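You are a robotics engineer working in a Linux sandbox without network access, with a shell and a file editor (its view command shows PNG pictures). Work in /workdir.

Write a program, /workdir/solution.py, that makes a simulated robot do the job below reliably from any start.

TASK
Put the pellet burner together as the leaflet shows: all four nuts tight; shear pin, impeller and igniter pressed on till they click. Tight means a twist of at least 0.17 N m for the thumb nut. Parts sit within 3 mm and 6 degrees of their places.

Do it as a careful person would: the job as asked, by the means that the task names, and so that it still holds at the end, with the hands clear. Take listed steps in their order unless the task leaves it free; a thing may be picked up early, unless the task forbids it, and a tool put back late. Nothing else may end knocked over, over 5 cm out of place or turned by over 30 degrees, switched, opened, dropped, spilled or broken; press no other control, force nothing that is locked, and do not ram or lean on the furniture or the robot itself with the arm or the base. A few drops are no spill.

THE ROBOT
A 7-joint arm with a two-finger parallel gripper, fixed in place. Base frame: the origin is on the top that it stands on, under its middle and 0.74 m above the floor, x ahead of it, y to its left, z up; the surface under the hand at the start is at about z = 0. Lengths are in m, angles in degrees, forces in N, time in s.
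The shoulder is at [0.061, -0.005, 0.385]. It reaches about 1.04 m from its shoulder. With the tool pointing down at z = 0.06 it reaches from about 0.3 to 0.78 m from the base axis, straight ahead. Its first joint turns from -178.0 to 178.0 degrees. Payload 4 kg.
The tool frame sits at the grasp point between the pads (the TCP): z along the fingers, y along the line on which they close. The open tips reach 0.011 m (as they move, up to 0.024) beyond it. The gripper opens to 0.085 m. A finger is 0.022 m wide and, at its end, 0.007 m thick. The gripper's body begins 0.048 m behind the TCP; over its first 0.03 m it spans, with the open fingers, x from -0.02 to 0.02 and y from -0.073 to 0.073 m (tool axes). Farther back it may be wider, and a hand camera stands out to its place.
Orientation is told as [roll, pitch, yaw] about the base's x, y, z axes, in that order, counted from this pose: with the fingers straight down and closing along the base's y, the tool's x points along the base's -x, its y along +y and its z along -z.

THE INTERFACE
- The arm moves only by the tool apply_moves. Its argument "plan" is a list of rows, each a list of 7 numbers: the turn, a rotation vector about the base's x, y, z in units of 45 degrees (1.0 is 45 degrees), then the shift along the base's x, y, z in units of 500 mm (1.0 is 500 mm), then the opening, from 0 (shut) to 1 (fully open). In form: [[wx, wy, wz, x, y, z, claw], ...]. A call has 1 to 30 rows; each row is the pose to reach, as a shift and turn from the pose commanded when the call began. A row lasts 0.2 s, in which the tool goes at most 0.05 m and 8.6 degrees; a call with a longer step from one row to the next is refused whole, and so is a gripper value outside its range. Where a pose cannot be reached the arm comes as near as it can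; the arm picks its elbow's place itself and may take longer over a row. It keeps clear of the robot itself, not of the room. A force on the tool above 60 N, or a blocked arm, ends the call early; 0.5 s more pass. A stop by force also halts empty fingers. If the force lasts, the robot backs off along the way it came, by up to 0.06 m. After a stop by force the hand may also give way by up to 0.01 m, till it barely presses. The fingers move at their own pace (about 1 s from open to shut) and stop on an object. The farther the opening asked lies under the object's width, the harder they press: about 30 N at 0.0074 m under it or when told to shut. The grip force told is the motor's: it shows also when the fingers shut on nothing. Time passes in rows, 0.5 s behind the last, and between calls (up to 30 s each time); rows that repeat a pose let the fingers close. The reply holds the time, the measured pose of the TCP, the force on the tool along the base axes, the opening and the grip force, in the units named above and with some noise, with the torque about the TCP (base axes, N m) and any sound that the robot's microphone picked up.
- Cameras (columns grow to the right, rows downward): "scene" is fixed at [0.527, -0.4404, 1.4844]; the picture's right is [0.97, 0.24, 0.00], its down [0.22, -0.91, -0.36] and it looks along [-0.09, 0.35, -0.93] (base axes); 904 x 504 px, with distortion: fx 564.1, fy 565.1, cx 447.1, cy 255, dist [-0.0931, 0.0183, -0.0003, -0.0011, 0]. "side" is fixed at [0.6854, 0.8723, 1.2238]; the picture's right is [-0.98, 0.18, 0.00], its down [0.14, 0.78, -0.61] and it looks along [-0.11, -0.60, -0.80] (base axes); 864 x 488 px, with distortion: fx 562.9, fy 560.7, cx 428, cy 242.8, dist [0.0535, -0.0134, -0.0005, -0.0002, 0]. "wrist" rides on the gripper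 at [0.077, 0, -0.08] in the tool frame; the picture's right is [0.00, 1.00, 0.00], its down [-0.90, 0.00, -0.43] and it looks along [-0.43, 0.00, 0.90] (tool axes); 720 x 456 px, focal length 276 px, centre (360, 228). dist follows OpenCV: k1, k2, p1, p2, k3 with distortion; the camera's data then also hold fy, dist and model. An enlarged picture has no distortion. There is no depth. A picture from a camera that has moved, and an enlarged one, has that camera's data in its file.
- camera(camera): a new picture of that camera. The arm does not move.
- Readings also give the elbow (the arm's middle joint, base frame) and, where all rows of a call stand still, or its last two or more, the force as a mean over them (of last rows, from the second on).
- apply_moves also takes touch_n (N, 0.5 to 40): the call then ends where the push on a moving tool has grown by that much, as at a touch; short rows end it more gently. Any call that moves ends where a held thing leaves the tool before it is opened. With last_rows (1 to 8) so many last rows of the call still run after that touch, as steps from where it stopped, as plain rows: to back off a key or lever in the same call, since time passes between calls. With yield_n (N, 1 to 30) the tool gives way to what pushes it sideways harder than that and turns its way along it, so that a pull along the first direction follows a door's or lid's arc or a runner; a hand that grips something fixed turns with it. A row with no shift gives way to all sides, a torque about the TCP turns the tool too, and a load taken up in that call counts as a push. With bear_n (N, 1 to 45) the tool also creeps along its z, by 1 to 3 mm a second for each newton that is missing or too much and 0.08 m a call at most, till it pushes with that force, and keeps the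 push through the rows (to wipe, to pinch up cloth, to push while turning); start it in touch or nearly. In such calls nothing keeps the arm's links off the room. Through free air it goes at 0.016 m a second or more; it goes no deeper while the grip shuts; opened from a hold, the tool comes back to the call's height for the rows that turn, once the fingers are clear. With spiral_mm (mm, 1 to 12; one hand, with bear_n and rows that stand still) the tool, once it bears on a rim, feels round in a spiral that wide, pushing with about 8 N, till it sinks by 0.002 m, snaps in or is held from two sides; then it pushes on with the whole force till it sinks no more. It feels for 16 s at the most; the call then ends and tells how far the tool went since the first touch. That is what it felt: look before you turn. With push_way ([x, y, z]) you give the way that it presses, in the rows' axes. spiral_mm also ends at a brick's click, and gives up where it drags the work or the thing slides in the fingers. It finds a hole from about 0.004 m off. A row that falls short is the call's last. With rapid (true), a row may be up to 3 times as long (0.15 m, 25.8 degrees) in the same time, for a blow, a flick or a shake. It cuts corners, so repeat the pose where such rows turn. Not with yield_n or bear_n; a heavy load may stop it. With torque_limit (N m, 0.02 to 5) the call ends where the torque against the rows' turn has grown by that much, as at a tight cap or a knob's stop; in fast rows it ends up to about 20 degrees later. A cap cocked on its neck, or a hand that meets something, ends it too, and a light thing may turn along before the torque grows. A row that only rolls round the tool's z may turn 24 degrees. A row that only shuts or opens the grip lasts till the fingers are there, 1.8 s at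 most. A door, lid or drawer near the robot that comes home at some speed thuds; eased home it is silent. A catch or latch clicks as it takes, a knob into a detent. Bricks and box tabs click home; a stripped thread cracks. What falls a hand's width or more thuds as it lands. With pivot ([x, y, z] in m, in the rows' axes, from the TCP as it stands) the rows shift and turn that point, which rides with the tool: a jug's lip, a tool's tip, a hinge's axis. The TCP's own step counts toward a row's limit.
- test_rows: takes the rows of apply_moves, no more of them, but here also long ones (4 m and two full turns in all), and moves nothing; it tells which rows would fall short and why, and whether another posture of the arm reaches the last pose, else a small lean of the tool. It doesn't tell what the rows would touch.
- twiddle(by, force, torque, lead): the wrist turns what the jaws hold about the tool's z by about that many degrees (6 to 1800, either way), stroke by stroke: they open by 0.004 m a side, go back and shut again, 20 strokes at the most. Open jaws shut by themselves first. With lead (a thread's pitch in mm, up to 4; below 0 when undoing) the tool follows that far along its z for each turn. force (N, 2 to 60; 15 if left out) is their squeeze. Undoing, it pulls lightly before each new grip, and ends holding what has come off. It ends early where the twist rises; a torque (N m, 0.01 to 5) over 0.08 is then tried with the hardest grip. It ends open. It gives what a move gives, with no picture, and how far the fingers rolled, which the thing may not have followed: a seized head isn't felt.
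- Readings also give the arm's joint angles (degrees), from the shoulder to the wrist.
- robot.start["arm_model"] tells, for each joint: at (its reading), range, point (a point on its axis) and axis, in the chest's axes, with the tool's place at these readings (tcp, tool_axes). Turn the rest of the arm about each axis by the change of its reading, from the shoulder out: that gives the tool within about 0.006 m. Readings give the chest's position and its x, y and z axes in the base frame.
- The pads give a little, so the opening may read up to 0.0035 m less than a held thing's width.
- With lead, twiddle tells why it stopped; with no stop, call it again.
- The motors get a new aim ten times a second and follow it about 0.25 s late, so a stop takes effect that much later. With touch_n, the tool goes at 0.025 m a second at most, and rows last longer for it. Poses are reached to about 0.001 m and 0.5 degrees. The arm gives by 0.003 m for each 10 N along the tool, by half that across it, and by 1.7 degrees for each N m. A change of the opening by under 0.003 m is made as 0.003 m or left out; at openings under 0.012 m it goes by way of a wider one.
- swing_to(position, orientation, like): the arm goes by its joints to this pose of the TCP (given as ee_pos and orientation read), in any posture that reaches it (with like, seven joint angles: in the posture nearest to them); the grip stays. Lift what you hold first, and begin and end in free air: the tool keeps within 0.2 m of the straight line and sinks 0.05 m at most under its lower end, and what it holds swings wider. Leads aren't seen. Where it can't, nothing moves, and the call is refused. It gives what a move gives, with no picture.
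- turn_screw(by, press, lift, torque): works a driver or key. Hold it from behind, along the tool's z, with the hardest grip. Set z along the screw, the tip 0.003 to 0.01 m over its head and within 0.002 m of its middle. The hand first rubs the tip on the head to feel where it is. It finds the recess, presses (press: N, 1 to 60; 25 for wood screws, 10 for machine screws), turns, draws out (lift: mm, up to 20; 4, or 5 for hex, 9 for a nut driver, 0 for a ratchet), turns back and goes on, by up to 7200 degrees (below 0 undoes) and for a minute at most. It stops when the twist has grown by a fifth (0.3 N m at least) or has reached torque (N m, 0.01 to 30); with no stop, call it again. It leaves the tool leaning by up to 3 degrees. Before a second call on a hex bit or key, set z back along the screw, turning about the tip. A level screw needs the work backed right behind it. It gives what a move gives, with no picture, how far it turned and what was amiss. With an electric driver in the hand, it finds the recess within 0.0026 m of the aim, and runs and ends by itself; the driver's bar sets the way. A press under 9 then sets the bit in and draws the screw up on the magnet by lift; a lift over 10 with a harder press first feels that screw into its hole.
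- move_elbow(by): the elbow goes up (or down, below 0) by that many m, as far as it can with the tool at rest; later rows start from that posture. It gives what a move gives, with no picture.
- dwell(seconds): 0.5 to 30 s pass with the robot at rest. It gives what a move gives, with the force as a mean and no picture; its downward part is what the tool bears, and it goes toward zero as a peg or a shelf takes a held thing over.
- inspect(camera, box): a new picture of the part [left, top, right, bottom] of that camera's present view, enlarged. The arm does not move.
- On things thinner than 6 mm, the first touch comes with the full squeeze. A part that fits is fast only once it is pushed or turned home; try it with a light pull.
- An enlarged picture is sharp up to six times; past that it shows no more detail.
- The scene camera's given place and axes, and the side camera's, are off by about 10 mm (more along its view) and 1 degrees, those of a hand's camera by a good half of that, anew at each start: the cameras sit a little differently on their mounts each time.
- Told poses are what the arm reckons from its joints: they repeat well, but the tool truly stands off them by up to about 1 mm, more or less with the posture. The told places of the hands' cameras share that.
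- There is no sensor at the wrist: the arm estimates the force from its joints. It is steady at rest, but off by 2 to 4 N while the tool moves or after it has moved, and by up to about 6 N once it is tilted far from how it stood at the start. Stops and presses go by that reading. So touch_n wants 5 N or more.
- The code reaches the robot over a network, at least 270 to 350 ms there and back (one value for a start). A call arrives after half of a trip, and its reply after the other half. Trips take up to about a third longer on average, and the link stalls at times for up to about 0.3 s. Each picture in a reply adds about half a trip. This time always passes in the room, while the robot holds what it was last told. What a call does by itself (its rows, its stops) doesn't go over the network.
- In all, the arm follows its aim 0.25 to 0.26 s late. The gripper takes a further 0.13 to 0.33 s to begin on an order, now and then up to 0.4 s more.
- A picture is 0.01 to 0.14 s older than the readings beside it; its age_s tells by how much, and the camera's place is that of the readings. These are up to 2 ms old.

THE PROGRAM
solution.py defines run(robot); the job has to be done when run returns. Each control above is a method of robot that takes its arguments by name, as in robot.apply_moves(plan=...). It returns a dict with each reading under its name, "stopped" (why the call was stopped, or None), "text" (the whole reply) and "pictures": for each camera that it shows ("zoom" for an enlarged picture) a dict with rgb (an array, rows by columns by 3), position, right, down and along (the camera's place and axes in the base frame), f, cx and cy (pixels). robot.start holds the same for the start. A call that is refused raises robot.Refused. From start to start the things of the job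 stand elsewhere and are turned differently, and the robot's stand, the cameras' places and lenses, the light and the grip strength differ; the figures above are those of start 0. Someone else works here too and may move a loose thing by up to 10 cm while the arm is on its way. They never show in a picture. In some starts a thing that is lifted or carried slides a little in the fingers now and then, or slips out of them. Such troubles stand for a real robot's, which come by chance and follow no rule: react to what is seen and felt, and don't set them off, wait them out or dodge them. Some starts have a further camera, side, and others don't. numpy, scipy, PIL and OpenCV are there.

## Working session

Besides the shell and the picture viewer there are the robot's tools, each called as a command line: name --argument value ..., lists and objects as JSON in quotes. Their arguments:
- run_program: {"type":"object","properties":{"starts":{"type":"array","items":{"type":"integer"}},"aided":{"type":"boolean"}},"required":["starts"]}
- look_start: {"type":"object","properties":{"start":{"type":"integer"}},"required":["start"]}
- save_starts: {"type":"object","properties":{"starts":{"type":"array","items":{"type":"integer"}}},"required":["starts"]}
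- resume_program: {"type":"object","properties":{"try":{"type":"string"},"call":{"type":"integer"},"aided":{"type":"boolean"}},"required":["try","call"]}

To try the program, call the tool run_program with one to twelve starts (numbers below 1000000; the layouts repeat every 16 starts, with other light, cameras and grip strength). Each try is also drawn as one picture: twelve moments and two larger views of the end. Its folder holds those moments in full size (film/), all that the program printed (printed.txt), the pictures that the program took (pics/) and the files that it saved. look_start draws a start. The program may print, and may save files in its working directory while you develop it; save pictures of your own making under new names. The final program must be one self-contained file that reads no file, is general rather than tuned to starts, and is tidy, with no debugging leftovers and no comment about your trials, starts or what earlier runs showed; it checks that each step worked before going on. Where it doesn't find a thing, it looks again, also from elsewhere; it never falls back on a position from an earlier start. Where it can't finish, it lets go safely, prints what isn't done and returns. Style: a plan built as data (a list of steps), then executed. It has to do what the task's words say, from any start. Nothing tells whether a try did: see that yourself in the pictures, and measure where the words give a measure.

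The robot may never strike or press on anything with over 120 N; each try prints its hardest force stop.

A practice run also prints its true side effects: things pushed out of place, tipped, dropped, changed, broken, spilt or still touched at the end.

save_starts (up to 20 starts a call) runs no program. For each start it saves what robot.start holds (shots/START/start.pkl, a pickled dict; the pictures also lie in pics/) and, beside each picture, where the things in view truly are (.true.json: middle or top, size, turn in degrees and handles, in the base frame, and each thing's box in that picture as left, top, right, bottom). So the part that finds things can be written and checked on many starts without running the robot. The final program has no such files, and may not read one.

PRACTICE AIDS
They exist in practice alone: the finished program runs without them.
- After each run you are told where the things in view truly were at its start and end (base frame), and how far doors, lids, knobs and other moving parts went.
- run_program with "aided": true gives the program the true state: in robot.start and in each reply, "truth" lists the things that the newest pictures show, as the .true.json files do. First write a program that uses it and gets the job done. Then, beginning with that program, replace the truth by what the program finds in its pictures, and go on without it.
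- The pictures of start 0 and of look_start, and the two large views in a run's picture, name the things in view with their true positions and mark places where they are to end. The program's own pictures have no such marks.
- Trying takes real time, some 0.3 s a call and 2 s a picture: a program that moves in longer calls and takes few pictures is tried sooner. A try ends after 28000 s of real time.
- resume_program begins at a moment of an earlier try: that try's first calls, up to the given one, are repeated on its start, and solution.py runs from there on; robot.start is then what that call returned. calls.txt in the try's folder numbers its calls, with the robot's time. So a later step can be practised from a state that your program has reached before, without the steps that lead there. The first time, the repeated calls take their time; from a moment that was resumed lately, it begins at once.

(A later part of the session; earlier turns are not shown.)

```bash
cd /workdir && cat src/f_bench.py src/g_hand.py
```

```text
# ---------------------------------------------------------------- what is where, and what the arm would touch

@dataclass(eq=False)
class Thing:
    kind: Kind
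    pose: np.ndarray
    score: float = 1.0
    seated: np.ndarray = None      # its pose on the chassis once it is fitted

    @property
    def body(self):
        return self.kind.model, self.pose

    @property
    def middle(self):
        return apply(self.pose, self.kind.model.middle)

    @property
    def corners(self):
        return apply(self.pose, self.kind.model.wire)


CORNER_PICKS = np.array(list(itertools.product((0, 1), (2, 3), (4, 5))))


def gap(boxes, frame, bodies, most):
    """The least distance, up to most, from boxes (rows of x0, x1, y0, y1, z0, z1 in frame) to (model, pose) pairs."""
    low, high = boxes[:, 0::2], boxes[:, 1::2]
    outer_low, outer_high = low.min(0) - most, high.max(0) + most
    corners, back = boxes[:, CORNER_PICKS].reshape(-1, 3), inverse(frame)
    for model, T in bodies:
        M = back @ T
        middle = apply(M, model.middle)
        if np.linalg.norm(middle - np.clip(middle, outer_low, outer_high)) > model.radius:
            continue
        most = min(most, model.distance(apply(inverse(M), corners)).min())
        points = apply(M, model.wire)
        points = points[np.all((points > outer_low) & (points < outer_high), axis=1)][:, None]
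        if len(points):
            over = np.maximum(low - points, points - high)
            most = min(most, (np.linalg.norm(np.maximum(over, 0), axis=2) + np.minimum(over.max(2), 0)).min())
    return most


def bounds(model):
    return np.stack([model.wire.min(0), model.wire.max(0)], 1).reshape(1, 6)


class Bench:
    def __init__(self, kinematics, chassis):
        self.kinematics, self.chassis, self.leaflet, self.things = kinematics, chassis, None, []
        self.failures = []         # tool poses at which the present step has gone wrong

    def named(self, name, fitted=False):
        return [thing for thing in self.things if thing.kind.name == name and (thing.seated is not None) == fitted]

    @property
    def table(self):
        return shifted(self.chassis, -self.chassis[2, 3] * UP)

    def loose(self):
        return [thing for thing in self.things if thing.seated is None]

    def place_chassis(self, T):
        self.chassis = T
        for thing in self.things:
            if thing.seated is not None:
                thing.pose = T @ thing.seated

    def furniture(self):
        return [(CHASSIS, self.chassis), (BASE, np.eye(4))] + [(LEAFLET, self.leaflet)] * (self.leaflet is not None)

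    def bodies(self, but=()):
        return self.furniture() + [thing.body for thing in self.things if thing not in but]

    def obstacles(self, but=()):
        handles = [(MUG_HANDLE, mug.pose) for mug in self.named('mug')]
        return self.bodies(but) + handles + [(ROOM, self.table)]

    def spots(self, step):
        """Places on the table within the arm's reach."""
        spots = apply(self.table, grid(0.64, 0.43, 0, step=step) + [0, 0.012, 0])
        return spots[np.linalg.norm(spots - self.kinematics.shoulder, axis=1) < 1.08]

    def doubt(self, tool):
        """What speaks against coming once more as the hand came when something went wrong."""
        return sum(1.0 for T in self.failures if apart(T, tool) < 0.13 and np.trace(T[:3, :3].T @ tool[:3, :3]) > 2.96)

    def hand_gap(self, tool, opening, but=(), most=0.008):
        return gap(hand_boxes(opening) * MM, tool, self.obstacles(but), most)

    def arm_gap(self, tool):
        """How far the upper arm and the forearm stay from what is tall."""
        joints = self.kinematics.forward(self.kinematics.posture(tool))[1]
        points = dotted(joints[[1, 3]], joints[[3, 5]], 0.02)
        tall = [(ROOM, self.table), (MAST, np.eye(4))] + self.furniture()[2:]
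        return min(model.distance(apply(inverse(T), points)).min() for model, T in tall) - ARM_RADIUS


# ---------------------------------------------------------------- choosing a hold

LEANS = np.unique(np.outer([1, -1], [0, 2, 5, 8, 12, 16, *range(20, 60, 5), *range(60, 181, 10)]))
PAD_HALF_WIDTH = 11.0
STROKE_PLAY = 0.009  # by which the fingers open between two strokes on a nut
STROKE_STEP = 15     # degrees between the poses of a stroke
STEEPEST = 0.56      # cosine of the farthest that the fingers may lean from straight down


@dataclass
class Hold:
    """The tool's pose in a part's frame before and after the pads shut, and the width of the part there."""
    coming: np.ndarray
    tool: np.ndarray
    width: float
    cost: float = 0.0


def tool_tilt(T):
    return 180 - tilt_of(T)


def pad_place(grip, lean, height, down):
    """How far aside and how deep (mm) the pads go, their tips above the ground and the part's lowest free place."""
    aside, sine, cosine = np.array([0, -4, 4, -7, 7, -9, 9]), np.sin(np.radians(lean)), np.cos(np.radians(lean))
    needed = grip.span * abs(sine)
    depth = height - PAD_HALF_WIDTH * abs(down[0]) + aside * down[0] - abs(down[1]) * (grip.width / 2 + 12)
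    depth = np.minimum(depth / down[2], max(grip.depth, needed))
    if abs(lean) <= 45 or grip.span:
        corner = PAD_HALF_WIDTH * abs(sine) + aside * sine
        depth = np.minimum(depth, (max(grip.depth, needed) - corner) / max(abs(cosine), 0.1))
        depth[depth * abs(cosine) + corner < needed - 1] = 0
    best = np.argmax(np.minimum(depth, 5) + 0.2 * depth - 0.25 * abs(aside))
    return aside[best], depth[best]


def possible_holds(thing, rolled):
    """The holds that come square on to the thing, or those that come rolled."""
    ground, holds = thing.corners[:, 2].min(), []
    for grip in thing.kind.grips:
        rolls = [roll for roll in range(-grip.roll, grip.roll + 1, 6) if bool(roll) == rolled]
        for frame, side, slide, roll in itertools.product(grip.frames, grip.headings, grip.slides, rolls):
            centre, leaning = (grip.centre + slide * heading(side + 90)) * MM, turn(roll * heading(side + 90))
            upward = (thing.pose @ frame)[2, :3] @ leaning
            height = (apply(thing.pose @ frame, centre)[2] - ground) / MM - 1.9
            for lean in LEANS[abs(LEANS) <= grip.lean] if abs(upward @ heading(side)) < 0.75 else ():
                square_on = hand_pose(centre, side + 90, lean)[:3, :3]
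                down = -upward @ square_on
                aside, depth = pad_place(grip, lean, height, down) if down[2] > STEEPEST else (0, 0)
                if depth > 0.8:
                    reach = pose([-aside * MM, 0, depth * MM - tip_reach(grip.width * MM)])
                    coming, tool = (frame @ pose(centre, R) @ reach for R in (leaning @ square_on, square_on))
                    cost = (min(abs(lean), 180 - abs(lean)) + tool_tilt(thing.pose @ coming)) / 24 + abs(roll) / 6
                    holds.append(Hold(coming, tool, grip.width * MM, grip.cost + cost + abs(slide) / 25))
    return holds


def backed(tool, distance):
    return shifted(tool, -distance * tool[:3, 2])


def hover_over(thing, tool):
    """The tool drawn back along its fingers until it has the thing in full view."""
    reach = (thing.corners - tool[:3, 3]) @ tool[:3, 2]
    return backed(tool, max(0.06, 0.045 - reach.min()))


def pick_cost(bench, thing, hold, margin=0.8 * MM):
    """What speaks against taking the thing with this hold, and the opening to come with."""
    tool = thing.pose @ hold.coming
    hover = hover_over(thing, tool)
    cost = max(map(bench.kinematics.lift_strain, (tool, hover))) + bench.doubt(tool)
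    if np.isfinite(cost) and bench.arm_gap(tool) > 0.01:
        if gap(hand_boxes(hold.width + 3 * MM) * MM, thing.pose @ hold.tool, [thing.body], MM) < margin - MM:
            return np.inf, None
        for extra, play in enumerate((7, 4.5, 2.5, 1.2)):
            opening = min(hold.width + 2 * (play + angle_between(hold.coming, hold.tool) * hold.width * 5) * MM, FULL_OPENING)
            least = bench.hand_gap(tool, opening, [thing])
            if least > margin and gap(hand_boxes(opening) * MM, tool, [thing.body], MM) > margin - 0.3 * MM:
                way = min(bench.hand_gap(between(tool, hover, share), opening, [thing]) for share in (0.25, 0.5, 0.75, 1))
                if way > margin + max(3.2 - 1.5 * extra, 0) * MM:
                    return cost + (0, 0.7, 2.5, 8)[extra] + max(0, 5 - way / MM) / 4, opening
    return np.inf, None


def set_cost(bench, thing, tool, width):
    """What speaks against letting go of the thing with the tool there, and the opening for it."""
    kinematics, coming = bench.kinematics, [shifted(tool, height * UP) for height in (0, 0.012, 0.03, 0.06)]
    cost = max(kinematics.lift_strain(tool), kinematics.strain(backed(tool, 0.045)), kinematics.strain(coming[-1]))
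    if np.isinf(cost) or bench.arm_gap(tool) < 0.01:
        return np.inf, None
    cost += bench.doubt(tool)
    down, best = min(bench.hand_gap(T, width, [thing]) for T in coming), (np.inf, None)
    for extra, play in enumerate((5, 2.5) if down > -MM else ()):
        if cost + 0.7 * extra < best[0]:
            opening = min(width + 2 * play * MM, FULL_OPENING)
            least = min(down, *(bench.hand_gap(backed(tool, back), opening, [thing]) for back in (0, 0.015, 0.04))) / MM
            total = cost + 0.7 * extra + max(0, 4 - least) ** 2 / 7 + steep((least + 1) / 2)
            best = (total, opening) if total < best[0] else best
    return best


def cheapest(options, further_cost, best=None):
    """Of (cost, option) pairs, the (cost, option, detail) that is cheapest with its further cost, unless best is."""
    for cost, option in sorted(options, key=lambda pair: pair[0]):
        if best and cost >= best[0]:
            break
        more, detail = further_cost(option)
        if cost + more < (best[0] if best else np.inf):
            best = (cost + more, option, detail)
    return best


def best_rest(kind, hold):
    """How a part that is held so is best let go on the table, to lie as nearly upright as can be; and the cost of that."""
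    hand = apply(hold.tool, (hand_boxes(hold.width + 0.01) * MM)[:, CORNER_PICKS].reshape(-1, 3))
    options = []
    for rest in kind.rests:
        T = min((rest @ alike for alike in kind.alike), key=lambda T: tool_tilt(T @ hold.tool))
        short = max(0.0, tool_tilt(T @ hold.tool) - 50)
        T = pose(rotation=turn(short * unit(np.cross(UP, (T @ hold.tool)[:3, 2])))) @ T
        T = shifted(T, -apply(T, kind.model.middle) * [1, 1, 0] - apply(T, kind.model.wire)[:, 2].min() * UP)
        fall = max(0.0, 1.0 - apply(T, hand)[:, 2].min() / MM)
        if short < (42 if 45 < tilt_of(rest) < 135 else 3) and fall < 8:
            cost = tilt_of(rest) / 5 + tool_tilt(T @ hold.tool) / 12 + short / 4 + fall
            options.append((cost, shifted(T, fall * MM * UP), short + fall < 1))
    return min(options, key=lambda option: option[0], default=(np.inf, None, False))


def crowding(bench, thing, spots):
    """What speaks against having the thing at each of these spots of the table."""
    others = bench.obstacles([thing])[:-1]
    free = np.min([other.distance(apply(inverse(T), spots + 0.004 * UP)) for other, T in others], 0)
    edge = np.min([0.65, 0.42] - np.abs(apply(inverse(bench.chassis), spots)[:, :2]), axis=1)
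    radius = np.linalg.norm((spots - bench.kinematics.shoulder)[:, :2], axis=1)
    return np.abs(radius - 0.48) / 0.15 + np.maximum(thing.kind.model.radius + 0.07 - np.minimum(free, edge - 0.04), 0) / 0.02


def free_round(bench, thing, T):
    """How far the thing, at pose T, would be from everything but the table."""
    return gap(bounds(thing.kind.model), shifted(T, 2 * MM * UP), bench.obstacles([thing])[:-1], 0.02)


def parking_place(bench, thing, hold, rest, next_holds):
    """A pose like rest on the table, clear of everything and in easy reach, from where the thing can be taken with one
    of the next holds, if there are any; and the opening to let go with."""
    spots = bench.spots(0.03)
    costs = crowding(bench, thing, spots) + np.linalg.norm(spots - thing.middle, axis=1)
    options = [(costs[k], pose(spots[k], yaw=yaw) @ rest) for k in np.argsort(costs)[:80:2] for yaw in range(0, 360, 30)]

    def cost_of(T):
        cost, opening = set_cost(bench, thing, T @ hold.tool, hold.width)
        if np.isinf(cost) or free_round(bench, thing, T) < 0.015:
            return np.inf, None
        thing.pose = T
        taken = any(pick_cost(bench, thing, other)[0] < 2 for other in next_holds)
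        cramped = 1 - bench.hand_gap(backed(T @ hold.tool, 0.06), opening, [thing], 0.03) / 0.03
        return cost + 2 * cramped + 5 * (bool(next_holds) and not taken), opening

    best = cheapest(options, cost_of)
    if best is None:
        raise Trouble(f'there is no room to lay the {thing.kind.name} down')
    return best[1:]


# ---------------------------------------------------------------- working with the finger tips

def fingertip_poses(bench, point):
    """Poses of the shut hand with the lowest edge of its tips at the point, and what speaks against each."""
    bearing = bench.kinematics.bearing(point)
    for side, lean in itertools.product(range(-120, 121, 30), (0, -6, -12, -20, -30, 12, 25)):
        tool = hand_pose(point, bearing + side, lean) @ pose([np.sign(lean) * PAD_HALF_WIDTH * MM, 0, -tip_reach(0)])
        yield abs(lean) / 10 + bench.kinematics.lift_strain(tool) + bench.doubt(tool), tool


def best_push(bench, thing):
    """The tool's pose at the start of a push that takes the thing to a freer place, and the shift of that push."""
    options, low = [], thing.corners[:, 2].min()
    for angle, length in itertools.product(range(0, 360, 20), (0.035, 0.07)):
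        way = heading(angle)
        gaps = [free_round(bench, thing, shifted(thing.pose, share * length * way)) for share in (0.35, 0.7, 1)]
        if min(gaps) > 0 and gaps[-1] > 5 * MM:
            behind = thing.middle + (((thing.corners - thing.middle) @ way).min() - 0.018) * way
            crowded = crowding(bench, thing, (thing.middle + length * way)[None] * [1, 1, 0])[0]
            for cost, tool in fingertip_poses(bench, np.r_[behind[:2], low + 4 * MM]):
                options.append((crowded + cost / 2, (tool, (length + 0.006) * way)))

    def cost_of(option):
        tool, shift = option
        coming = min(bench.hand_gap(backed(tool, distance), 0) for distance in (0, 0.02, 0.04, 0.08))
        clear = coming > 2 * MM and min(bench.hand_gap(shifted(tool, share * shift), 0, [thing]) for share in (0.5, 1)) > 2 * MM
        return bench.kinematics.strain(shifted(tool, shift)) if clear and bench.arm_gap(tool) > 0.01 else np.inf, None

    best = cheapest(options, cost_of)
    if best is None:
        raise Trouble(f'the {thing.kind.name} can be neither held nor pushed')
    return best[1]


def best_stroke(bench, nut):
    """The poses of the tool along the longest clockwise stroke that it can give the nut."""
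    grip = nut.kind.grips[0]
    head, best = apply(nut.pose, np.array(grip.centre) * MM), (0, None)
    for lean, side in itertools.product(range(0, 30, 4), (0, -30, 30, -60, 60)):
        reach = pose([0, 0, 6 * MM - tip_reach(grip.width * MM)])
        arc = [hand_pose(head, bench.kinematics.bearing(head) + side + angle, -lean) @ reach
               for angle in range(75, -76, -STROKE_STEP)]
        if 10 - lean / 4 > best[0]:
            free = [max(map(bench.kinematics.strain, (T, backed(T, 0.03)))) < 2.5
                    and bench.hand_gap(shifted(T, -7 * MM * UP), grip.width * MM + STROKE_PLAY, [nut]) > 2 * MM for T in arc]
            for good, run in itertools.groupby(zip(free, arc), key=lambda pair: pair[0]):
                poses = [T for _, T in run]
                if good and len(poses) > 2 and len(poses) - 1 - lean / 4 > best[0]:
                    best = (len(poses) - 1 - lean / 4, poses[:len(poses) - 1 + len(poses) % 2])
    if best[1] is None:
        raise Trouble('there is no room to turn the nut')
    return best[1]
# ---------------------------------------------------------------- moving among the things

LOOSE_HEIGHT = 0.105     # no loose thing is taller
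TRAVEL_ROOM = 0.02
SNAG = 16.0              # N by which a lift may grow heavier


def raised(T, height):
    return shifted(T, max(0.0, height - T[2, 3]) * UP)


class Hand(Arm):
    """The arm with the bench round it and the thing that it carries (load, at in_hand in the tool's frame)."""

    def __init__(self, robot):
        self.bench = self.load = self.in_hand = self.load_width = self.goal = None
        super().__init__(robot)

    def note(self, reply):
        super().note(reply)
        if self.load:
            self.load.pose = self.tool @ self.in_hand
        return reply

    def holds(self):
        return self.reply['grip_force'] > 5 and -5 * MM < self.width - self.load_width < 9 * MM

    def hold(self):
        return Hold(None, inverse(self.in_hand), self.load_width)

    def room(self, tool):
        """How far the arm, the hand and its load stay from everything else with the tool there."""
        bench, load = self.bench, self.load
        gaps = [bench.hand_gap(tool, self.width, [load], TRAVEL_ROOM), bench.arm_gap(tool)]
        if load:
            gaps.append(gap(bounds(load.kind.model), tool @ self.in_hand, bench.obstacles([load]), TRAVEL_ROOM))
        return min(gaps)

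    def hang(self, tool):
        """How far the hand and its load reach below the tool point."""
        points = (hand_boxes(self.width) * MM)[:, CORNER_PICKS].reshape(-1, 3)
        if self.load:
            points = np.vstack([points, apply(self.in_hand, self.load.kind.model.corners)])
        return -(points @ tool[2, :3]).min()

    def route(self, goal):
        """The lowest way that passes over everything: poses to rise through, to swing through and to come down through."""
        kinematics, routes = self.kinematics, []
        heights = LOOSE_HEIGHT + max(self.hang(self.aim), self.hang(goal)) + np.array([0, 0.03, 0.06, 0.09, 0.13, 0.17, 0.22, 0.28])
        for outward, height in itertools.product((0, -0.12, 0.1, -0.25), heights):
            tops = [kinematics.within_reach(raised(T, height)) for T in (self.aim, goal)]
            ends = [kinematics.within_reach(shifted(T, outward * heading(kinematics.bearing(T[:3, 3])))) for T in tops]
            way = kinematics.way(*ends)
            aside = [T for top, end in zip(tops, ends) if outward for T in strides([end, top], 0.03, 90)]
            rooms = [self.room(T) for T in way + aside]
            least = min(rooms)
            if outward or min(T[2, 3] - self.hang(T) for T in way) < LOOSE_HEIGHT - 0.015:
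                least = min(least, TRAVEL_ROOM / 2)
            legs = int(abs(kinematics.posture(way[-1])[0] - kinematics.posture(way[0])[0]) / 65) + 1
            swings = [way[k] for k in np.linspace(0, len(way) - 1, legs + 1).astype(int)[1:]]
            routes.append((least + np.mean(rooms) / 8, least, [tops[0], ends[0]], swings, tops[1]))
            if least >= (TRAVEL_ROOM / 2 if outward else TRAVEL_ROOM):
                break
        _, least, *legs = max(routes, key=lambda route: route[0])
        if least < min(3 * MM, self.room(self.aim), self.room(goal)) - MM:
            raise Trouble('there is no free way')
        return legs

    def travel(self, goal, **options):
        """Goes up, over and down to the goal; the options hold for the way down."""
        self.goal = goal
        if np.linalg.norm((goal - self.aim)[:2, 3]) > 0.02 or angle_between(goal, self.aim) > 12:
            rise, swings, top = self.route(goal)
            if apart(rise[-1], self.aim) > 2 * MM:
                self.go([raised(self.aim, min(rise[0][2, 3], self.aim[2, 3] + 0.06)), *rise])
            for T in swings:
                self.swing(T)
            if apart(self.aim, goal) > 0.04:
                self.go([top, raised(goal, min(top[2, 3], goal[2, 3] + 0.035))])
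        self.go([goal], **options)

    def lift_off(self):
        """Lifts the load clear of where it lies; from under the robot's plate it is drawn out sideways.
        False if it is caught on something."""
        if self.room(self.aim) >= TRAVEL_ROOM:
            return True
        rises, model = [z * UP for z in np.arange(0.008, 0.11, 0.015)], self.load.kind.model
        path = [shifted(self.aim, rises[3])]

        def room(aside):
            poses = [shifted(self.aim, aside + rise) for rise in rises]
            reached = np.isfinite(self.kinematics.strain(poses[0]))
            return min(map(self.room, poses[1:])) + self.room(poses[0]) + self.room(between(self.aim, poses[0], 0.6)) + reached

        if min(gap(bounds(model), shifted(self.load.pose, rise), [(BASE, np.eye(4))], 0.01) for rise in rises) < 5 * MM:
            aside = max((length * heading(angle) for length in (0.03, 0.06) for angle in range(0, 360, 30)), key=room)
            path = [shifted(self.aim, shift) for shift in (rises[0], rises[0] + aside, rises[3] + aside)]
        return self.follow(path, step=0.005, touch_n=SNAG)

    def settle(self, T):
        """Takes out what the tool stands beside T."""
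        for _ in range(3):
            miss = (T[:3, 3] - self.tool[:3, 3]) * [1, 1, 0]
            if np.linalg.norm(miss) > 0.4 * MM:
                self.go([shifted(self.aim, 0.55 * miss)])

    def viewpoint(self, place, distance, attempt=0):
        """A free tool pose whose camera looks at place from about that far; each attempt is from another side."""
        options, bearing = [], self.kinematics.bearing(place)
        for side, lean, extra in itertools.product(range(-90, 91, 30), (25.5, 12, 0, 40), (0, 0.06, 0.13)):
            T = hand_pose([0, 0, 0], bearing + side, lean)
            camera = T @ WRIST_CAMERA
            wanted = shifted(T, place - (distance + extra) * camera[:3, 2] - camera[:3, 3])
            T = self.kinematics.within_reach(raised(wanted, LOOSE_HEIGHT + 0.03))
            cost = abs(side - (0, 60, -60)[attempt % 3]) / 90 + abs(lean - 25.5) / 30 + (extra + apart(T, wanted)) / 0.05
            options.append((cost + self.kinematics.strain(T) + self.bench.doubt(T), T))
        best = cheapest(options, lambda T: (0 if self.room(T) >= TRAVEL_ROOM else np.inf, None))
        if best is None:
            raise Trouble('there is nowhere to look from')
        return best[1]
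```

```bash
cd /workdir && cat src/e_arm.py src/j_plan.py
```

```text
# ---------------------------------------------------------------- the arm

FINGERS_DOWN = np.diag([-1.0, 1.0, -1.0])
FULL_OPENING = 0.085
WRIST_LENGTH, UPPER_ARM, FOREARM, ARM_RADIUS = 0.3095, 0.4208, 0.3144, 0.055
NEAREST, FARTHEST = 0.244, 0.731      # from the shoulder to the wrist


class Trouble(Exception):
    """Something did not go as meant; the step is taken up anew."""


def steep(room):
    """A cost that rises as room shrinks from 1 to 0, so that plans keep some of it for what comes out differently."""
    return 8 * max(0.0, 1 - room) if room > 0 else np.inf


class Kinematics:
    """The arm with its elbow up."""

    def __init__(self, start):
        model, chest = start['arm_model'], np.array(start['chest position'])
        self.at = np.array(model['at'])
        self.points, self.axes = np.array(model['point']) + chest, unit(model['axis'])
        self.tool = pose(np.array(model['tcp']) + chest, Rotation.from_matrix(np.array(model['tool_axes']).T).as_matrix())
        self.shoulder = np.r_[self.points[0, :2], self.points[1, 2]]

    def forward(self, joints):
        """The tool's pose, and a point on each joint's axis with its direction."""
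        R, t, points, axes = np.eye(3), np.zeros(3), np.zeros((7, 3)), np.zeros((7, 3))
        for j in range(7):
            points[j], axes[j] = R @ self.points[j] + t, R @ self.axes[j]
            R = R @ turn(self.axes[j] * (joints[j] - self.at[j]))
            t = points[j] - R @ self.points[j]
        return pose(t, R) @ self.tool, points, axes

    def bearing(self, point):
        return np.degrees(np.arctan2(point[1] - self.shoulder[1], point[0] - self.shoulder[0]))

    def stretch(self, T):
        """Distance from the shoulder to the wrist."""
        return np.linalg.norm(T[:3, 3] - WRIST_LENGTH * T[:3, 2] - self.shoulder)

    def posture(self, T):
        """Joint angles for this tool pose, or for the nearest one within reach; the joints' ranges are not heeded."""
        wrist = T[:3, 3] - WRIST_LENGTH * T[:3, 2]
        a, b, d = UPPER_ARM, FOREARM, np.clip(self.stretch(T), 0.2, 0.73)
        lean = np.arccos(unit(wrist - self.shoulder)[2]) - np.arccos((a * a + d * d - b * b) / (2 * a * d))
        elbow = np.pi - np.arccos((a * a + b * b - d * d) / (2 * a * b))
        joints = np.array([self.bearing(wrist), np.degrees(lean), 0, np.degrees(elbow), 0, 0, 0])
        M = self.forward(joints)[0][:3, :3].T @ T[:3, :3]
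        joints[4:] = -np.degrees([np.arctan2(-M[1, 2], -M[0, 2]), -np.arccos(np.clip(M[2, 2], -1, 1)),
                                  np.arctan2(-M[2, 1], M[2, 0])])
        return joints

    def strain(self, T):
        """How near this tool pose takes the arm to its limits: 0 at ease, inf beyond them."""
        d = self.stretch(T)
        if not NEAREST < d < FARTHEST:
            return np.inf
        q = np.abs(self.posture(T))
        rooms = [(d - NEAREST) / 0.006, (FARTHEST - d) / 0.005, (150 - q[0]) / 3, (100 - q[4]) / 4, (q[5] - 3) / 2,
                 (113 - q[5]) / 3, (170 - q[6]) / 5]
        excess = [(0.2635 - d) / 0.01, (d - 0.697) / 0.018, (q[4] - 45) / 40, (13 - q[5]) / 6, (q[6] - 115) / 32]
        return steep(min(rooms)) + q[6] / 400 + (np.maximum(excess, 0) ** 2).sum()

    def lift_strain(self, T):
        """The strain at this pose and on the way straight up from it."""
        below = self.shoulder[2] - (T[2, 3] - WRIST_LENGTH * T[2, 2])
        return max(self.strain(T), self.strain(shifted(T, np.clip(below, 0, 0.1) * UP)))

    def way(self, A, B):
        """Tool poses from A to B as all joints turn evenly."""
        first, last = self.posture(A), self.posture(B)
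        count = int(np.abs((last - first) / [3, 3, 3, 3, 8, 8, 12]).max()) + 2
        return [A, *(self.forward(joints)[0] for joints in np.linspace(first, last, count)[1:-1]), B]

    def within_reach(self, T):
        """The pose moved in or out until the arm reaches it."""
        outward = heading(self.bearing(T[:3, 3] - WRIST_LENGTH * T[:3, 2]))
        for _ in range(40):
            d = self.stretch(T)
            T = shifted(T, outward * 0.005 * (int(d < NEAREST + 0.004) - int(d > FARTHEST - 0.004)))
        return T


def hand_pose(place, camera_side, lean=0.0):
    """The tool at place, fingers down, its camera on the side of that heading, the fingers leaning towards it."""
    return pose(place, turn([0, 0, camera_side + 180]) @ turn([0, lean, 0]) @ FINGERS_DOWN)


def between(A, B, share):
    return pose(A[:3, 3] + share * (B[:3, 3] - A[:3, 3]), turn(share * turn_of(B @ inverse(A))) @ A[:3, :3])


def strides(path, step, angle):
    """Poses along a path, evenly spaced so that no stride is longer than step or angle."""
    costs = [max(apart(A, B) / step, angle_between(A, B) / angle, 1e-6) for A, B in zip(path, path[1:])]
    ends = np.cumsum(costs)
    marks = np.linspace(0, ends[-1], int(np.ceil(ends[-1])) + 1)[1:]
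    legs = np.minimum(np.searchsorted(ends, marks), len(costs) - 1)
    return [between(path[k], path[k + 1], 1 - (ends[k] - mark) / costs[k]) for k, mark in zip(legs, marks)]


class Arm:
    """Moves and readings, in the frame of the wrist camera's told poses."""

    def __init__(self, robot):
        self.robot, self.kinematics = robot, Kinematics(robot.start)
        self.mount, self.offset, self.opening = np.eye(4), np.zeros(3), robot.start['grip_width']
        self.told = ''
        self.note(robot.start)

    def note(self, reply):
        rotation = Rotation.from_euler('xyz', reply['orientation'], degrees=True).as_matrix() @ FINGERS_DOWN
        self.aim = self.tool = pose(np.array(reply['ee_pos']) + self.offset, rotation)
        self.reply, self.stopped, self.joints = reply, reply['stopped'], np.array(reply['joint angles'])
        self.width, self.force = reply['grip_width'], np.array(reply['force'])
        self.told += reply['text'].lower()
        return reply

    def was_told(self, *words):
        """Whether a reply has held one of these words since told was last emptied."""
        return any(word in self.told for word in words)

    def call(self, control, **arguments):
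        try:
            return self.note(getattr(self.robot, control)(**arguments))
        except self.robot.Refused as refusal:
            raise Trouble(f'{control} was refused: {refusal}')

    def send(self, poses, **options):
        """One call through these poses.  The commanded pose is not told, so it is kept track of as aim."""
        share = float(np.clip(self.opening / FULL_OPENING, 0, 1))
        turns = [turn_of(T @ inverse(self.aim)) for T in poses]
        rows = [[*map(float, w / 45), *map(float, (T[:3, 3] - self.aim[:3, 3]) / 0.5), share] for w, T in zip(turns, poses)]
        reply, goal = self.call('apply_moves', plan=rows, **options), poses[-1]
        arrived = apart(self.tool, goal) < 3 * MM and angle_between(self.tool, goal) < 3
        if 'out of reach' in reply['text'] and not arrived:
            self.stopped = 'the pose is out of reach'
        elif not self.stopped and np.linalg.norm(self.force) > 5:
            self.aim = goal
        elif not self.stopped and arrived:
            self.aim = between(goal, self.tool, 0.25)

    def follow(self, path, step=0.045, angle=8.0, **options):
        """Goes along the poses of a path; False if the move was stopped."""
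        poses = strides([self.aim, *path], step, angle)
        while poses:
            turned = [angle_between(self.aim, T) > 160 for T in poses[:30]]
            count = turned.index(True) if any(turned) else len(turned)
            self.send(poses[:count], **options)
            if self.stopped:
                return False
            poses = strides([self.aim, *poses[count:]], step * 1.05, angle * 1.05) if poses[count:] else []
        return True

    def go(self, path, **options):
        if not self.follow(path, **options):
            raise Trouble(f'a move was stopped: {self.stopped}')

    def swing(self, T, splits=2):
        """Goes by the joints, into the posture with the elbow up; where that is refused, in shorter stages."""
        angles = Rotation.from_matrix(T[:3, :3] @ FINGERS_DOWN).as_euler('xyz', degrees=True)
        try:
            self.note(self.robot.swing_to(position=(T[:3, 3] - self.offset).tolist(), orientation=angles.tolist(),
                                          like=self.kinematics.posture(T).tolist()))
        except self.robot.Refused:
            way = self.kinematics.way(self.aim, T)
            if splits and len(way) > 3:
                self.swing(way[len(way) // 2], splits - 1)
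                self.swing(T, splits - 1)
            else:
                self.follow(way[1:])
        if self.stopped:
            raise Trouble(f'a swing was stopped: {self.stopped}')

    def grip(self, opening):
        self.opening, aim = opening, self.aim
        self.send([aim])
        self.aim = self.aim if self.stopped else aim

    def view(self, picture):
        view = View(picture, self.mount, self.width)
        change = 0.3 * (view.tool[:3, 3] - self.tool[:3, 3])
        self.offset, self.tool, self.aim = self.offset + change, shifted(self.tool, change), shifted(self.aim, change)
        return view

    def enlarged(self, low, high):
        return self.robot.inspect(camera='wrist', box=[float(v) for v in (*low, *high)])['pictures']['zoom']

    def look(self, points=None, margin=0.0):
        """A wrist picture, enlarged round the given points if there are any."""
        if points is not None:
            camera = Camera(self.tool @ WRIST_CAMERA, self.mount, self.width)
            uv, room = camera.project(points), margin / np.maximum(camera.local(points)[:, 2:], 0.02) * WRIST_F
            low, high = np.clip((uv - room).min(0), 0, WRIST_SIZE), np.clip((uv + room).max(0), 0, WRIST_SIZE)
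            half = WRIST_SIZE / min(5.0, (WRIST_SIZE / np.maximum(high - low, 1)).min()) / 2
            if half[0] < 0.43 * WRIST_SIZE[0]:
                middle = np.clip((low + high) / 2, half, WRIST_SIZE - half)
                return self.view(self.enlarged(middle - half, middle + half))
        return self.view(self.robot.camera(camera='wrist')['pictures']['wrist'])

    def panorama(self):
        """The whole wrist picture at twice its size, put together from four enlargements."""
        half = WRIST_SIZE / 2
        tiles = [[self.enlarged(half * (x, y), half * (x + 1, y + 1)) for x in (0, 1)] for y in (0, 1)]
        return self.view({**tiles[0][0], 'rgb': np.vstack([np.hstack([tile['rgb'] for tile in row]) for row in tiles])})
# ---------------------------------------------------------------- the plan

@dataclass
class Step:
    part: str
    seat: np.ndarray        # on the host, or else on the chassis
    entry: float            # mm over the seat at which the part first meets something
    host: str = None
    guide: str = None       # a part whose hole it passes on its way to the seat
    covers: tuple = ()      # the parts that it keeps in their places
    fasten: str = None      # the method of Fitter that makes it fast
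    tight: float = 0.0      # mm over the seat at which it may stand until then
    drops: tuple = (0,)     # mm over the seat at which it may be let go
    push: float = TOUCH     # N with which it is lowered into the seat


PLAN = [
    Step('fan', at_mm(*FAN_AT, 0), 46),
    Step('pot', at_mm(*POT_AT, -45), 45),
    Step('guard', at_mm(*FAN_AT, 25), 21, covers=('fan',)),
    *(Step('nut', at_mm(*at, 33), 13, covers=('guard',), fasten='screw_down', tight=6.5) for at in FAN_STUDS),
    *(Step('nut', at_mm(*at, 3), 14.2, covers=('pot',), fasten='screw_down', tight=6.5) for at in POT_STUDS),
    Step('bearing', at_mm(-63.7, AXIS, 0), 7),
    Step('motor', at_mm(-145.6, AXIS, 0), 16.1),
    Step('auger', at_mm(43.1, 0, 18.4), 17, 'motor', covers=('bearing', 'motor'), drops=(0, 4, 6, 8, 10, 12, 14)),
    Step('pin', at_mm(43.1, 0, 6.5), 17.8, 'motor', 'auger', covers=('auger',), fasten='press_home', tight=6.5, push=9),
    Step('impeller', at_mm(0, 6, 62.5), 12.1, 'motor', fasten='press_home', tight=3),
    Step('cover', at_mm(12, AXIS, 0), 32),
    Step('igniter', at_mm(*IGNITER_AT, -48), 48, fasten='press_home', tight=8),
    Step('spreader', at_mm(0, 0, 50.8), 8.5, 'pot'),
    Step('funnel', at_mm(-34.2, 0, 39), 8, 'cover', covers=('cover',)),
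]
ATTEMPTS = 14


def left_to_do(fitters):
    return [fitter for fitter in fitters if not fitter.fitted]


def review(fitters):
    """Reopens the steps whose parts nothing keeps in place, as these may have been knocked since."""
    done = [fitter for fitter in fitters if fitter.fitted]
    covered = {part for fitter in done for part in fitter.step.covers}
    for fitter in done:
        if not fitter.step.fasten and fitter.step.part not in covered:
            fitter.reopen()


def carry_out(hand, fitters):
    while left_to_do(fitters):
        fitter = left_to_do(fitters)[0]
        try:
            if hand.load and not hand.holds():
                fitter.free_hand()
                review(fitters)
            else:
                fitter.fit()
                hand.bench.failures.clear()
        except Trouble as trouble:
            print(f'{fitter.step.part}: {trouble}')
            hand.bench.failures.append(hand.goal)
            fitter.troubles += 1
            if fitter.troubles >= ATTEMPTS:
                raise Trouble(f'the {fitter.step.part} could not be fitted')


def withdraw(hand, fitter):
    """Lays down what is held and takes the hand up and clear."""
    with contextlib.suppress(Trouble):
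        if hand.load and hand.holds():
            fitter.free_hand()
    with contextlib.suppress(Trouble):
        if hand.load and hand.holds():
            fitter.sink(hand.load.corners[:, 2].min() / MM + 3)
    with contextlib.suppress(Trouble):
        if hand.load:
            fitter.let_go(min(hand.load_width + 0.01, FULL_OPENING))
        hand.go([raised(hand.aim, hand.aim[2, 3] + 0.06), hand.kinematics.within_reach(raised(hand.aim, 0.3))])


def run(robot):
    hand = Hand(robot)
    scout = Scout(hand)
    fitters = [Fitter(scout, step) for step in PLAN]
    try:
        scout.set_up()
        scout.survey()
        carry_out(hand, fitters)
        review(fitters)
        carry_out(hand, fitters)
        print('The burner is put together.')
    except Trouble as trouble:
        print(f'Stopped, as {trouble}. Not fitted: {", ".join(fitter.step.part for fitter in left_to_do(fitters))}.')
    withdraw(hand, (left_to_do(fitters) or fitters)[0])
```

```bash
cd /workdir && cat src/b_shapes.py src/c_parts.py
```

```text
# ---------------------------------------------------------------- edge models

@dataclass
class Piece:
    """A convex solid (or, without planes, a line drawn on one).  An edge row holds both ends, the normals of
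    both faces, and whether it shows only as an outline."""
    edges: np.ndarray
    planes: np.ndarray = None
    corners: np.ndarray = None
    colour: str = None

    def moved(self, T):
        R, t, e = T[:3, :3], T[:3, 3], self.edges
        edges = np.hstack([apply(T, e[:, 0:3]), apply(T, e[:, 3:6]), e[:, 6:9] @ R.T, e[:, 9:12] @ R.T, e[:, 12:]])
        if self.planes is None:
            return Piece(edges)
        normals = self.planes[:, :3] @ R.T
        return Piece(edges, np.c_[normals, self.planes[:, 3] + normals @ t], apply(T, self.corners), self.colour)


def circle(r, x=0.0, y=0.0, n=24):
    a = np.arange(n) * 2 * np.pi / n
    return np.c_[x + r * np.cos(a), y + r * np.sin(a)]


def rect(x0, x1, y0, y1):
    return np.array([[x0, y0], [x1, y0], [x1, y1], [x0, y1]], float)


def square(half, x=0.0):
    return rect(x - half, x + half, -half, half)


def loft(foot, z0, top, z1, colour=None, show='fst'):
    """The solid between two outlines; show names the edges to use: foot, sides, top, or the top as an outline only."""
    n = len(foot)
    low, high = np.c_[foot, np.full(n, z0)] * MM, np.c_[top, np.full(n, z1)] * MM
    side = unit(np.cross(np.roll(low, -1, 0) - low, high - low))
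    up, flag = np.tile(UP, (n, 1)), np.zeros((n, 1))
    rows = {'f': np.hstack([low, np.roll(low, -1, 0), side, -up, flag]),
            't': np.hstack([high, np.roll(high, -1, 0), side, up, flag]),
            'o': np.hstack([high, np.roll(high, -1, 0), side, up, flag + 1]),
            's': np.hstack([low, high, side, np.roll(side, 1, 0), flag + (n > 4)])}
    planes = np.vstack([np.c_[side, (side * low).sum(1)], [0, 0, 1, z1 * MM], [0, 0, -1, -z0 * MM]])
    return Piece(np.vstack([rows[k] for k in show] or [np.zeros((0, 13))]), planes, np.vstack([low, high]), colour)


def box(x0, x1, y0, y1, z0, z1, colour=None, show='fst'):
    return loft(rect(x0, x1, y0, y1), z0, rect(x0, x1, y0, y1), z1, colour, show)


def cylinder(r, z0, z1, x=0.0, y=0.0, colour=None, show='fst', n=24, top=None):
    return loft(circle(r, x, y, n), z0, circle(top or r, x, y, n), z1, colour, show)


def rounded(profile, colour=None, show='so'):
    """Cones stacked through (r, z) points, whose joints show as an outline only; show holds for the lowest."""
    cones = [cylinder(r, z0, z1, colour=colour, show='so' if k else show, top=top)
             for k, ((r, z0), (top, z1)) in enumerate(zip(profile, profile[1:]))]
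    for cone, above in zip(cones, cones[1:]):
        cone.edges[-24:, 9:12] = above.edges[-24:, 6:9]
    return cones


def fillet(r, z, size):
    """The profile of a rounded upper edge."""
    return [(r - size + size * np.cos(angle), z - size + size * np.sin(angle)) for angle in np.linspace(0, np.pi / 2, 4)]


def line(outline, z, facing=1.0):
    """A closed outline on a level face, such as the rim of a hole."""
    p = np.c_[outline, np.full(len(outline), z)] * MM
    up = np.tile(UP * facing, (len(p), 1))
    return Piece(np.hstack([p, np.roll(p, -1, 0), up, up, np.zeros((len(p), 1))]))


def dotted(starts, ends, gap):
    """Points at most gap apart along line segments."""
    counts = np.ceil(np.linalg.norm(ends - starts, axis=1) / gap).astype(int) + 1
    return np.vstack([np.linspace(a, b, n) for a, b, n in zip(starts, ends, counts)])


class Model:
    def __init__(self, pieces):
        self.pieces = pieces
        self.edges = np.vstack([p.edges for p in pieces])
        self.solids = [p for p in pieces if p.planes is not None]
        self.corners = np.vstack([p.corners for p in self.solids])
        self.low, self.high = self.corners.min(0), self.corners.max(0)
        self.middle = (self.low + self.high) / 2
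        self.radius = np.linalg.norm(self.corners - self.middle, axis=1).max()
        self.planes = np.vstack([p.planes for p in self.solids])
        self.first = np.cumsum([0] + [len(p.planes) for p in self.solids[:-1]])

    def wire(self):
        """Points along all edges."""
        lines = [self.edges[:, :6]]
        for low, high in (np.split(solid.corners, 2) for solid in self.solids):
            lines += [np.hstack(pair) for pair in ((low, high), (low, np.roll(low, 1, 0)), (high, np.roll(high, 1, 0)))]
        lines = np.vstack(lines)
        return np.unique(dotted(lines[:, :3], lines[:, 3:], max(3 * MM, self.radius / 70)).round(4), axis=0)

    def entry(self, eye, points, grow=0.0):
        """For each ray from eye and each solid: the share of the way to its point at which it enters, or inf."""
        normals = self.planes[:, :3]
        rate = (points - eye) @ normals.T
        rate[np.abs(rate) < 1e-12] = 1e-12
        share = (self.planes[:, 3] + grow - normals @ eye) / rate
        enter = np.maximum.reduceat(np.where(rate < 0, share, -np.inf), self.first, axis=1)
        leave = np.minimum.reduceat(np.where(rate > 0, share, np.inf), self.first, axis=1)
        return np.where((enter < leave) & (leave > 0), enter, np.inf)

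    def hides(self, eye, points, grow=-0.25 * MM):
        return self.entry(eye, points, grow).min(1) < 1

    def distance(self, points):
        """Roughly how far points lie outside the model; below 0 inside."""
        over = points @ self.planes[:, :3].T - self.planes[:, 3]
        return np.maximum.reduceat(over, self.first, axis=1).min(1)


# ---------------------------------------------------------------- the burner's parts (mm, origin under the middle)

DECK = 60.0      # height of the chassis' top, which is the origin of the chassis
AXIS = -17.5     # the auger's line on the chassis
FAN_AT, POT_AT, IGNITER_AT = (-20.0, 60.8), (112.3, AXIS), (158.7, 27.7)
FAN_STUDS = [(FAN_AT[0] + d, FAN_AT[1] + d) for d in (-24.6, 24.6)]
POT_STUDS = [(POT_AT[0], AXIS + d) for d in (62.4, -62.4)]
LYING = pose(rotation=turn([0, 90, 0]))


def stud(r, height, x, y, foot=0.0):
    neck = height - 0.6 * r
    return [cylinder(r, foot, neck, x, y, show='s', n=12), cylinder(r, neck, height, x, y, show='t', n=12, top=0.65 * r)]


def corner_holes(z, facing=1):
    return [line(circle(3.5, x, y, 12), z, facing) for x in (-24.6, 24.6) for y in (-24.6, 24.6)]


def chassis_model():
    pieces = [box(-180.3, 180.3, -97.9, 97.9, -DECK, 0, show='t'), line(circle(20.3, *FAN_AT, 20), 0),
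              line(circle(32.7, *POT_AT, 20), 0), line(circle(5.8, *IGNITER_AT, 20), 0),
              box(-52.1, 76.2, AXIS - 16.6, AXIS + 16.6, 0, 4.7, show='t'),
              box(-72.2, -55.3, AXIS - 17.1, AXIS + 17.1, 0, 7, show='t')]
    for side, fan, pot in zip((-1, 1), FAN_STUDS, POT_STUDS):
        def span(a, b):
            return sorted((AXIS + side * a, AXIS + side * b))
        pieces += stud(4, 16.1, -145.6, AXIS + side * 36.1) + stud(2.5, 46, *fan) + stud(2.5, 17.2, *pot)
        pieces += [box(-52.1, 76.2, *span(16.6, 20.6), 0, 17.4, show='s'),
                   loft(rect(-52.1, 76.2, *span(16.6, 20.6)), 17.4, rect(-52.1, 76.2, *span(16.6, 18.7)), 21.2,
                        show='t'),
                   box(-54.9, -51.4, *span(21, 26.5), 0, 8, show=''), box(75.4, 78.9, *span(21, 26.5), 0, 8, show='')]
        pieces += [box(x - 12, x + 12, *sorted((side * 97.9, side * 121)), -DECK, 7 - DECK, show='') for x in (-130, 130)]
    return Model(pieces)


def fan_model():
    return Model([box(-30, 30, -30, 30, 0, 25, 'dark'), line(circle(26.9, n=32), 25), line(circle(26.9, n=32), 0, -1),
                  cylinder(9.8, 24, 25.2, colour='blue', show='t')] + corner_holes(25) + corner_holes(0, -1))


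def guard_model():
    rings = [line(circle(r), 6.8) for r in (21.4, 18.8, 14.4, 11.7)]
    return Model([box(-30, 30, -30, 30, 0, 6.8, 'blue', 'fs'), line(square(30), 8)] + rings + corner_holes(8))


def pot_model():
    return Model([cylinder(27.9, 0, 5, show='f', n=32, top=31.1), cylinder(31.1, 5, 59.3, 0, 0, 'dark', 'st', 32),
                  line(circle(28, n=32), 59.3), box(-12, 12, -74.2, 74.2, 45, 48, 'dark', 'ft')]
                 + [line(circle(3.6, 0, y, 12), 48) for y in (-62.3, 62.3)])


def nut_model():
    return Model([cylinder(6.6, 0, 11.8, colour='yellow', show='fs'), cylinder(12.6, 11.8, 23, colour='yellow', n=12),
                  line(circle(2.8, n=12), 23)])


def bearing_model():
    return Model([box(-5.9, 5.9, -15, 15, 0, 12, 'white'), box(-5.9, 5.9, -15, -6.9, 12, 27.6, 'white', 'st'),
                  box(-5.9, 5.9, 6.9, 15, 12, 27.6, 'white', 'st')])


def motor_model():
    coupling = [box(21.4, 56, -10, 10, 5.8, 12.5, 'grey', 'fs'), line(circle(3.3, 43.1, 0, 12), 12.5)]
    for side in (-1, 1):
        wall, lip = (rect(21.4, 56, *sorted((side * inner, side * 10))) for inner in (6.7, 8.1))
        coupling += [loft(wall, 12.5, wall, 21.9, show='s'), loft(wall, 21.9, lip, 24.7, show='st')]
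    return Model([box(-21.8, 21.8, -46.1, 46.1, 0, 3.9, 'grey', 't'), box(-21.4, 21.4, -24.3, 24.3, 3.9, 38.4, 'grey', 'so'),
                  box(-19.75, 19.75, -8, 21.8, 38.4, 58.3, 'grey', 'st'), box(-13.5, 13.5, -23.4, -8, 40, 55.7, 'orange', 'o'),
                  cylinder(8, 58.3, 62.5, 0, 6, 'yellow'), *stud(2.5, 74.6, 0, 6, 62.5), *coupling,
                  line(circle(5, 0, -36.2, 12), 3.9), line(circle(5, 0, 36.2, 12), 3.9)])


def auger_model():
    """Its origin is the middle of the pin hole; it lies along x."""
    pieces = [box(-11.8, 15.9, -6, 6, -5.9, 5.9, 'grey'), cylinder(5.9, 15.9, 174.4, 0, 0, 'grey', 'st').moved(LYING),
              line(circle(3.3, n=12), 5.9), line(circle(3.3, n=12), -5.9, -1)]
    turns = np.linspace(0, 5, 101)
    out = np.c_[0 * turns, np.cos(2 * np.pi * turns), np.sin(2 * np.pi * turns)]
    for start in (51.9, 54.0):
        rim = (13.9 * out + np.outer(start + 24 * turns, [1, 0, 0])) * MM
        pieces.append(Piece(np.hstack([rim[:-1], rim[1:], out[:-1], out[1:], np.zeros((100, 1))])))
    return Model(pieces)


def impeller_model():
    blade = box(7, 26.3, -7.15, 7.15, -0.9, 0.9, 'white').moved(pose([0, 0, 4.3 * MM], turn([30, 0, 0])))
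    return Model(rounded([(8.1, 0), *fillet(8.1, 22, 2.3)], 'white') + [blade.moved(pose(yaw=60 * k)) for k in range(6)])


def pin_model():
    shaft = rounded([(1.5, 0), (2.4, 1.4), (2.4, 18)], show='fso')
    return Model(shaft + rounded([(9, 18), *fillet(9, 31.1, 2.2)], 'red', 'fso'))


def igniter_model():
    rod = rounded([(3, 0), (4.6, 1.8), (4.6, 48.2)], show='fso')
    return Model(rod + rounded([(8.55, 48.2), (8.55, 72.4), (5.1, 76.4)], 'white', 'fso') + [line(circle(5.1), 76.4)])


def cover_model():
    return Model([box(-62.1, 62.1, -24.4, 24.4, 36.4, 39.3, 'red', 't'), box(-62.1, 62.1, -24.4, -21.5, 0, 39.2, 'red', 'fs'),
                  box(-62.1, 62.1, 21.5, 24.4, 0, 39.2, 'red', 'fs'), box(-50.1, -18.3, -15.9, 15.9, 39.3, 46.8, show='st'),
                  line(square(13.2, -34.2), 46.8)])


def spreader_model():
    return Model([cylinder(26.2, 0, 8.5, show='fs'), cylinder(31.2, 8.5, 11.6), cylinder(27.4, 31.8, 42.1, colour='steel', n=32),
                  cylinder(27, 42.1, 46, colour='steel', show='', top=8), cylinder(20, 11.6, 31.8, show='')])


def funnel_model():
    return Model([loft(square(10.8), 0, square(12.2), 9, show='f'), loft(square(14.2), 9, square(26), 32, show=''),
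                  box(-26.1, 26.1, -26.1, 26.1, 32, 46.1, 'grey', 'ft'), line(square(24), 46.1)])


def block_model():
    return Model([box(-39.9, 39.9, -20.1, 20.1, 0, 56, 'wood')])


def rest_model():
    """The low wooden rest of the auger."""
    return Model([box(-85.5, 85.5, -22.5, 22.5, 0, 6, 'wood', 't'), box(-78.5, -56.5, -22.5, 22.5, 6, 14, 'wood', 't')])


def mug_model():
    return Model([cylinder(38.5, 0, 94, colour='yellow'), line(circle(35), 94)])


def leaflet_model():
    sheet = box(-210, 210, 0, 299, -2, 0, show='t').moved(pose([0, 0, 6 * MM], turn([60, 0, 0])))
    return Model([sheet, box(-210, 210, 0, 190, 0, 6, show=''), box(-210, 210, 140, 190, 6, 235, show='')])


def base_model():
    """The robot's own foot, plate, column and mast."""
    return Model([cylinder(122, 0, 69), box(-127, 122, -131, 217, 69, 103), cylinder(55, 103, 430, 60, 0, n=12),
                  cylinder(52, 103, 120, -55, 168, n=12), cylinder(38, 120, 900, -55, 168, n=12)])


def room_model():
    """The table that the chassis is screwed to, and the wall behind it."""
    return Model([box(-650, 650, -425, 450, -300, 0), box(-1200, 1200, 450, 900, 0, 1500)])


def at_mm(x, y, z):
    return pose(np.array([x, y, z]) * MM)


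IN_STAND = {'igniter': at_mm(-20, 0, 8), 'pin': at_mm(20, 0, 38)}
CHASSIS, LEAFLET, BASE, ROOM = chassis_model(), leaflet_model(), base_model(), room_model()
MAST, MUG_HANDLE = Model([cylinder(58, 120, 1100, -55, 168, n=12)]), Model([cylinder(72, 15, 85, n=12)])


def hand_boxes(opening):
    """Boxes (x0, x1, y0, y1, z0, z1; mm in the tool frame) round the hand and wrist at this opening (m)."""
    half, tip = opening / MM / 2, tip_reach(opening) / MM
    knuckle = 57 + 0.39 * half
    finger = [(-11, 11, half, half + 7.5, tip - 20, tip), (-11, 11, half, half + 13, tip - 38, tip - 20),
              (-14, 14, half + 3, half + 24, tip - 48, tip - 38), (-20, 20, half + 2, half + 31, tip - 62, tip - 48),
              (-20, 20, 0, knuckle, -95, min(tip - 62, -48))]
    mirrored = [(x0, x1, -y1, -y0, z0, z1) for x0, x1, y0, y1, z0, z1 in finger]
    body = [(-40, 40, -42, 42, -142, -68), (-47, 47, -47, 47, -355, -142), (30, 108, -24, 24, -122, -68),
            (-64, -30, -28, 28, -135, -68), (30, 88, -52, 52, -180, -135)]
    return np.array(finger + mirrored + body)


def tip_reach(opening):
    """How far the finger tips stand beyond the tool point at this opening."""
    return (np.sqrt(57.15 ** 2 - (opening / MM / 2 - 4.9) ** 2) - 32.4) * MM


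@functools.cache
def finger_model(opening):
    return Model([box(*b, show='') for b in hand_boxes(opening)[[0, 1, 2, 3, 5, 6, 7, 8]]])
```

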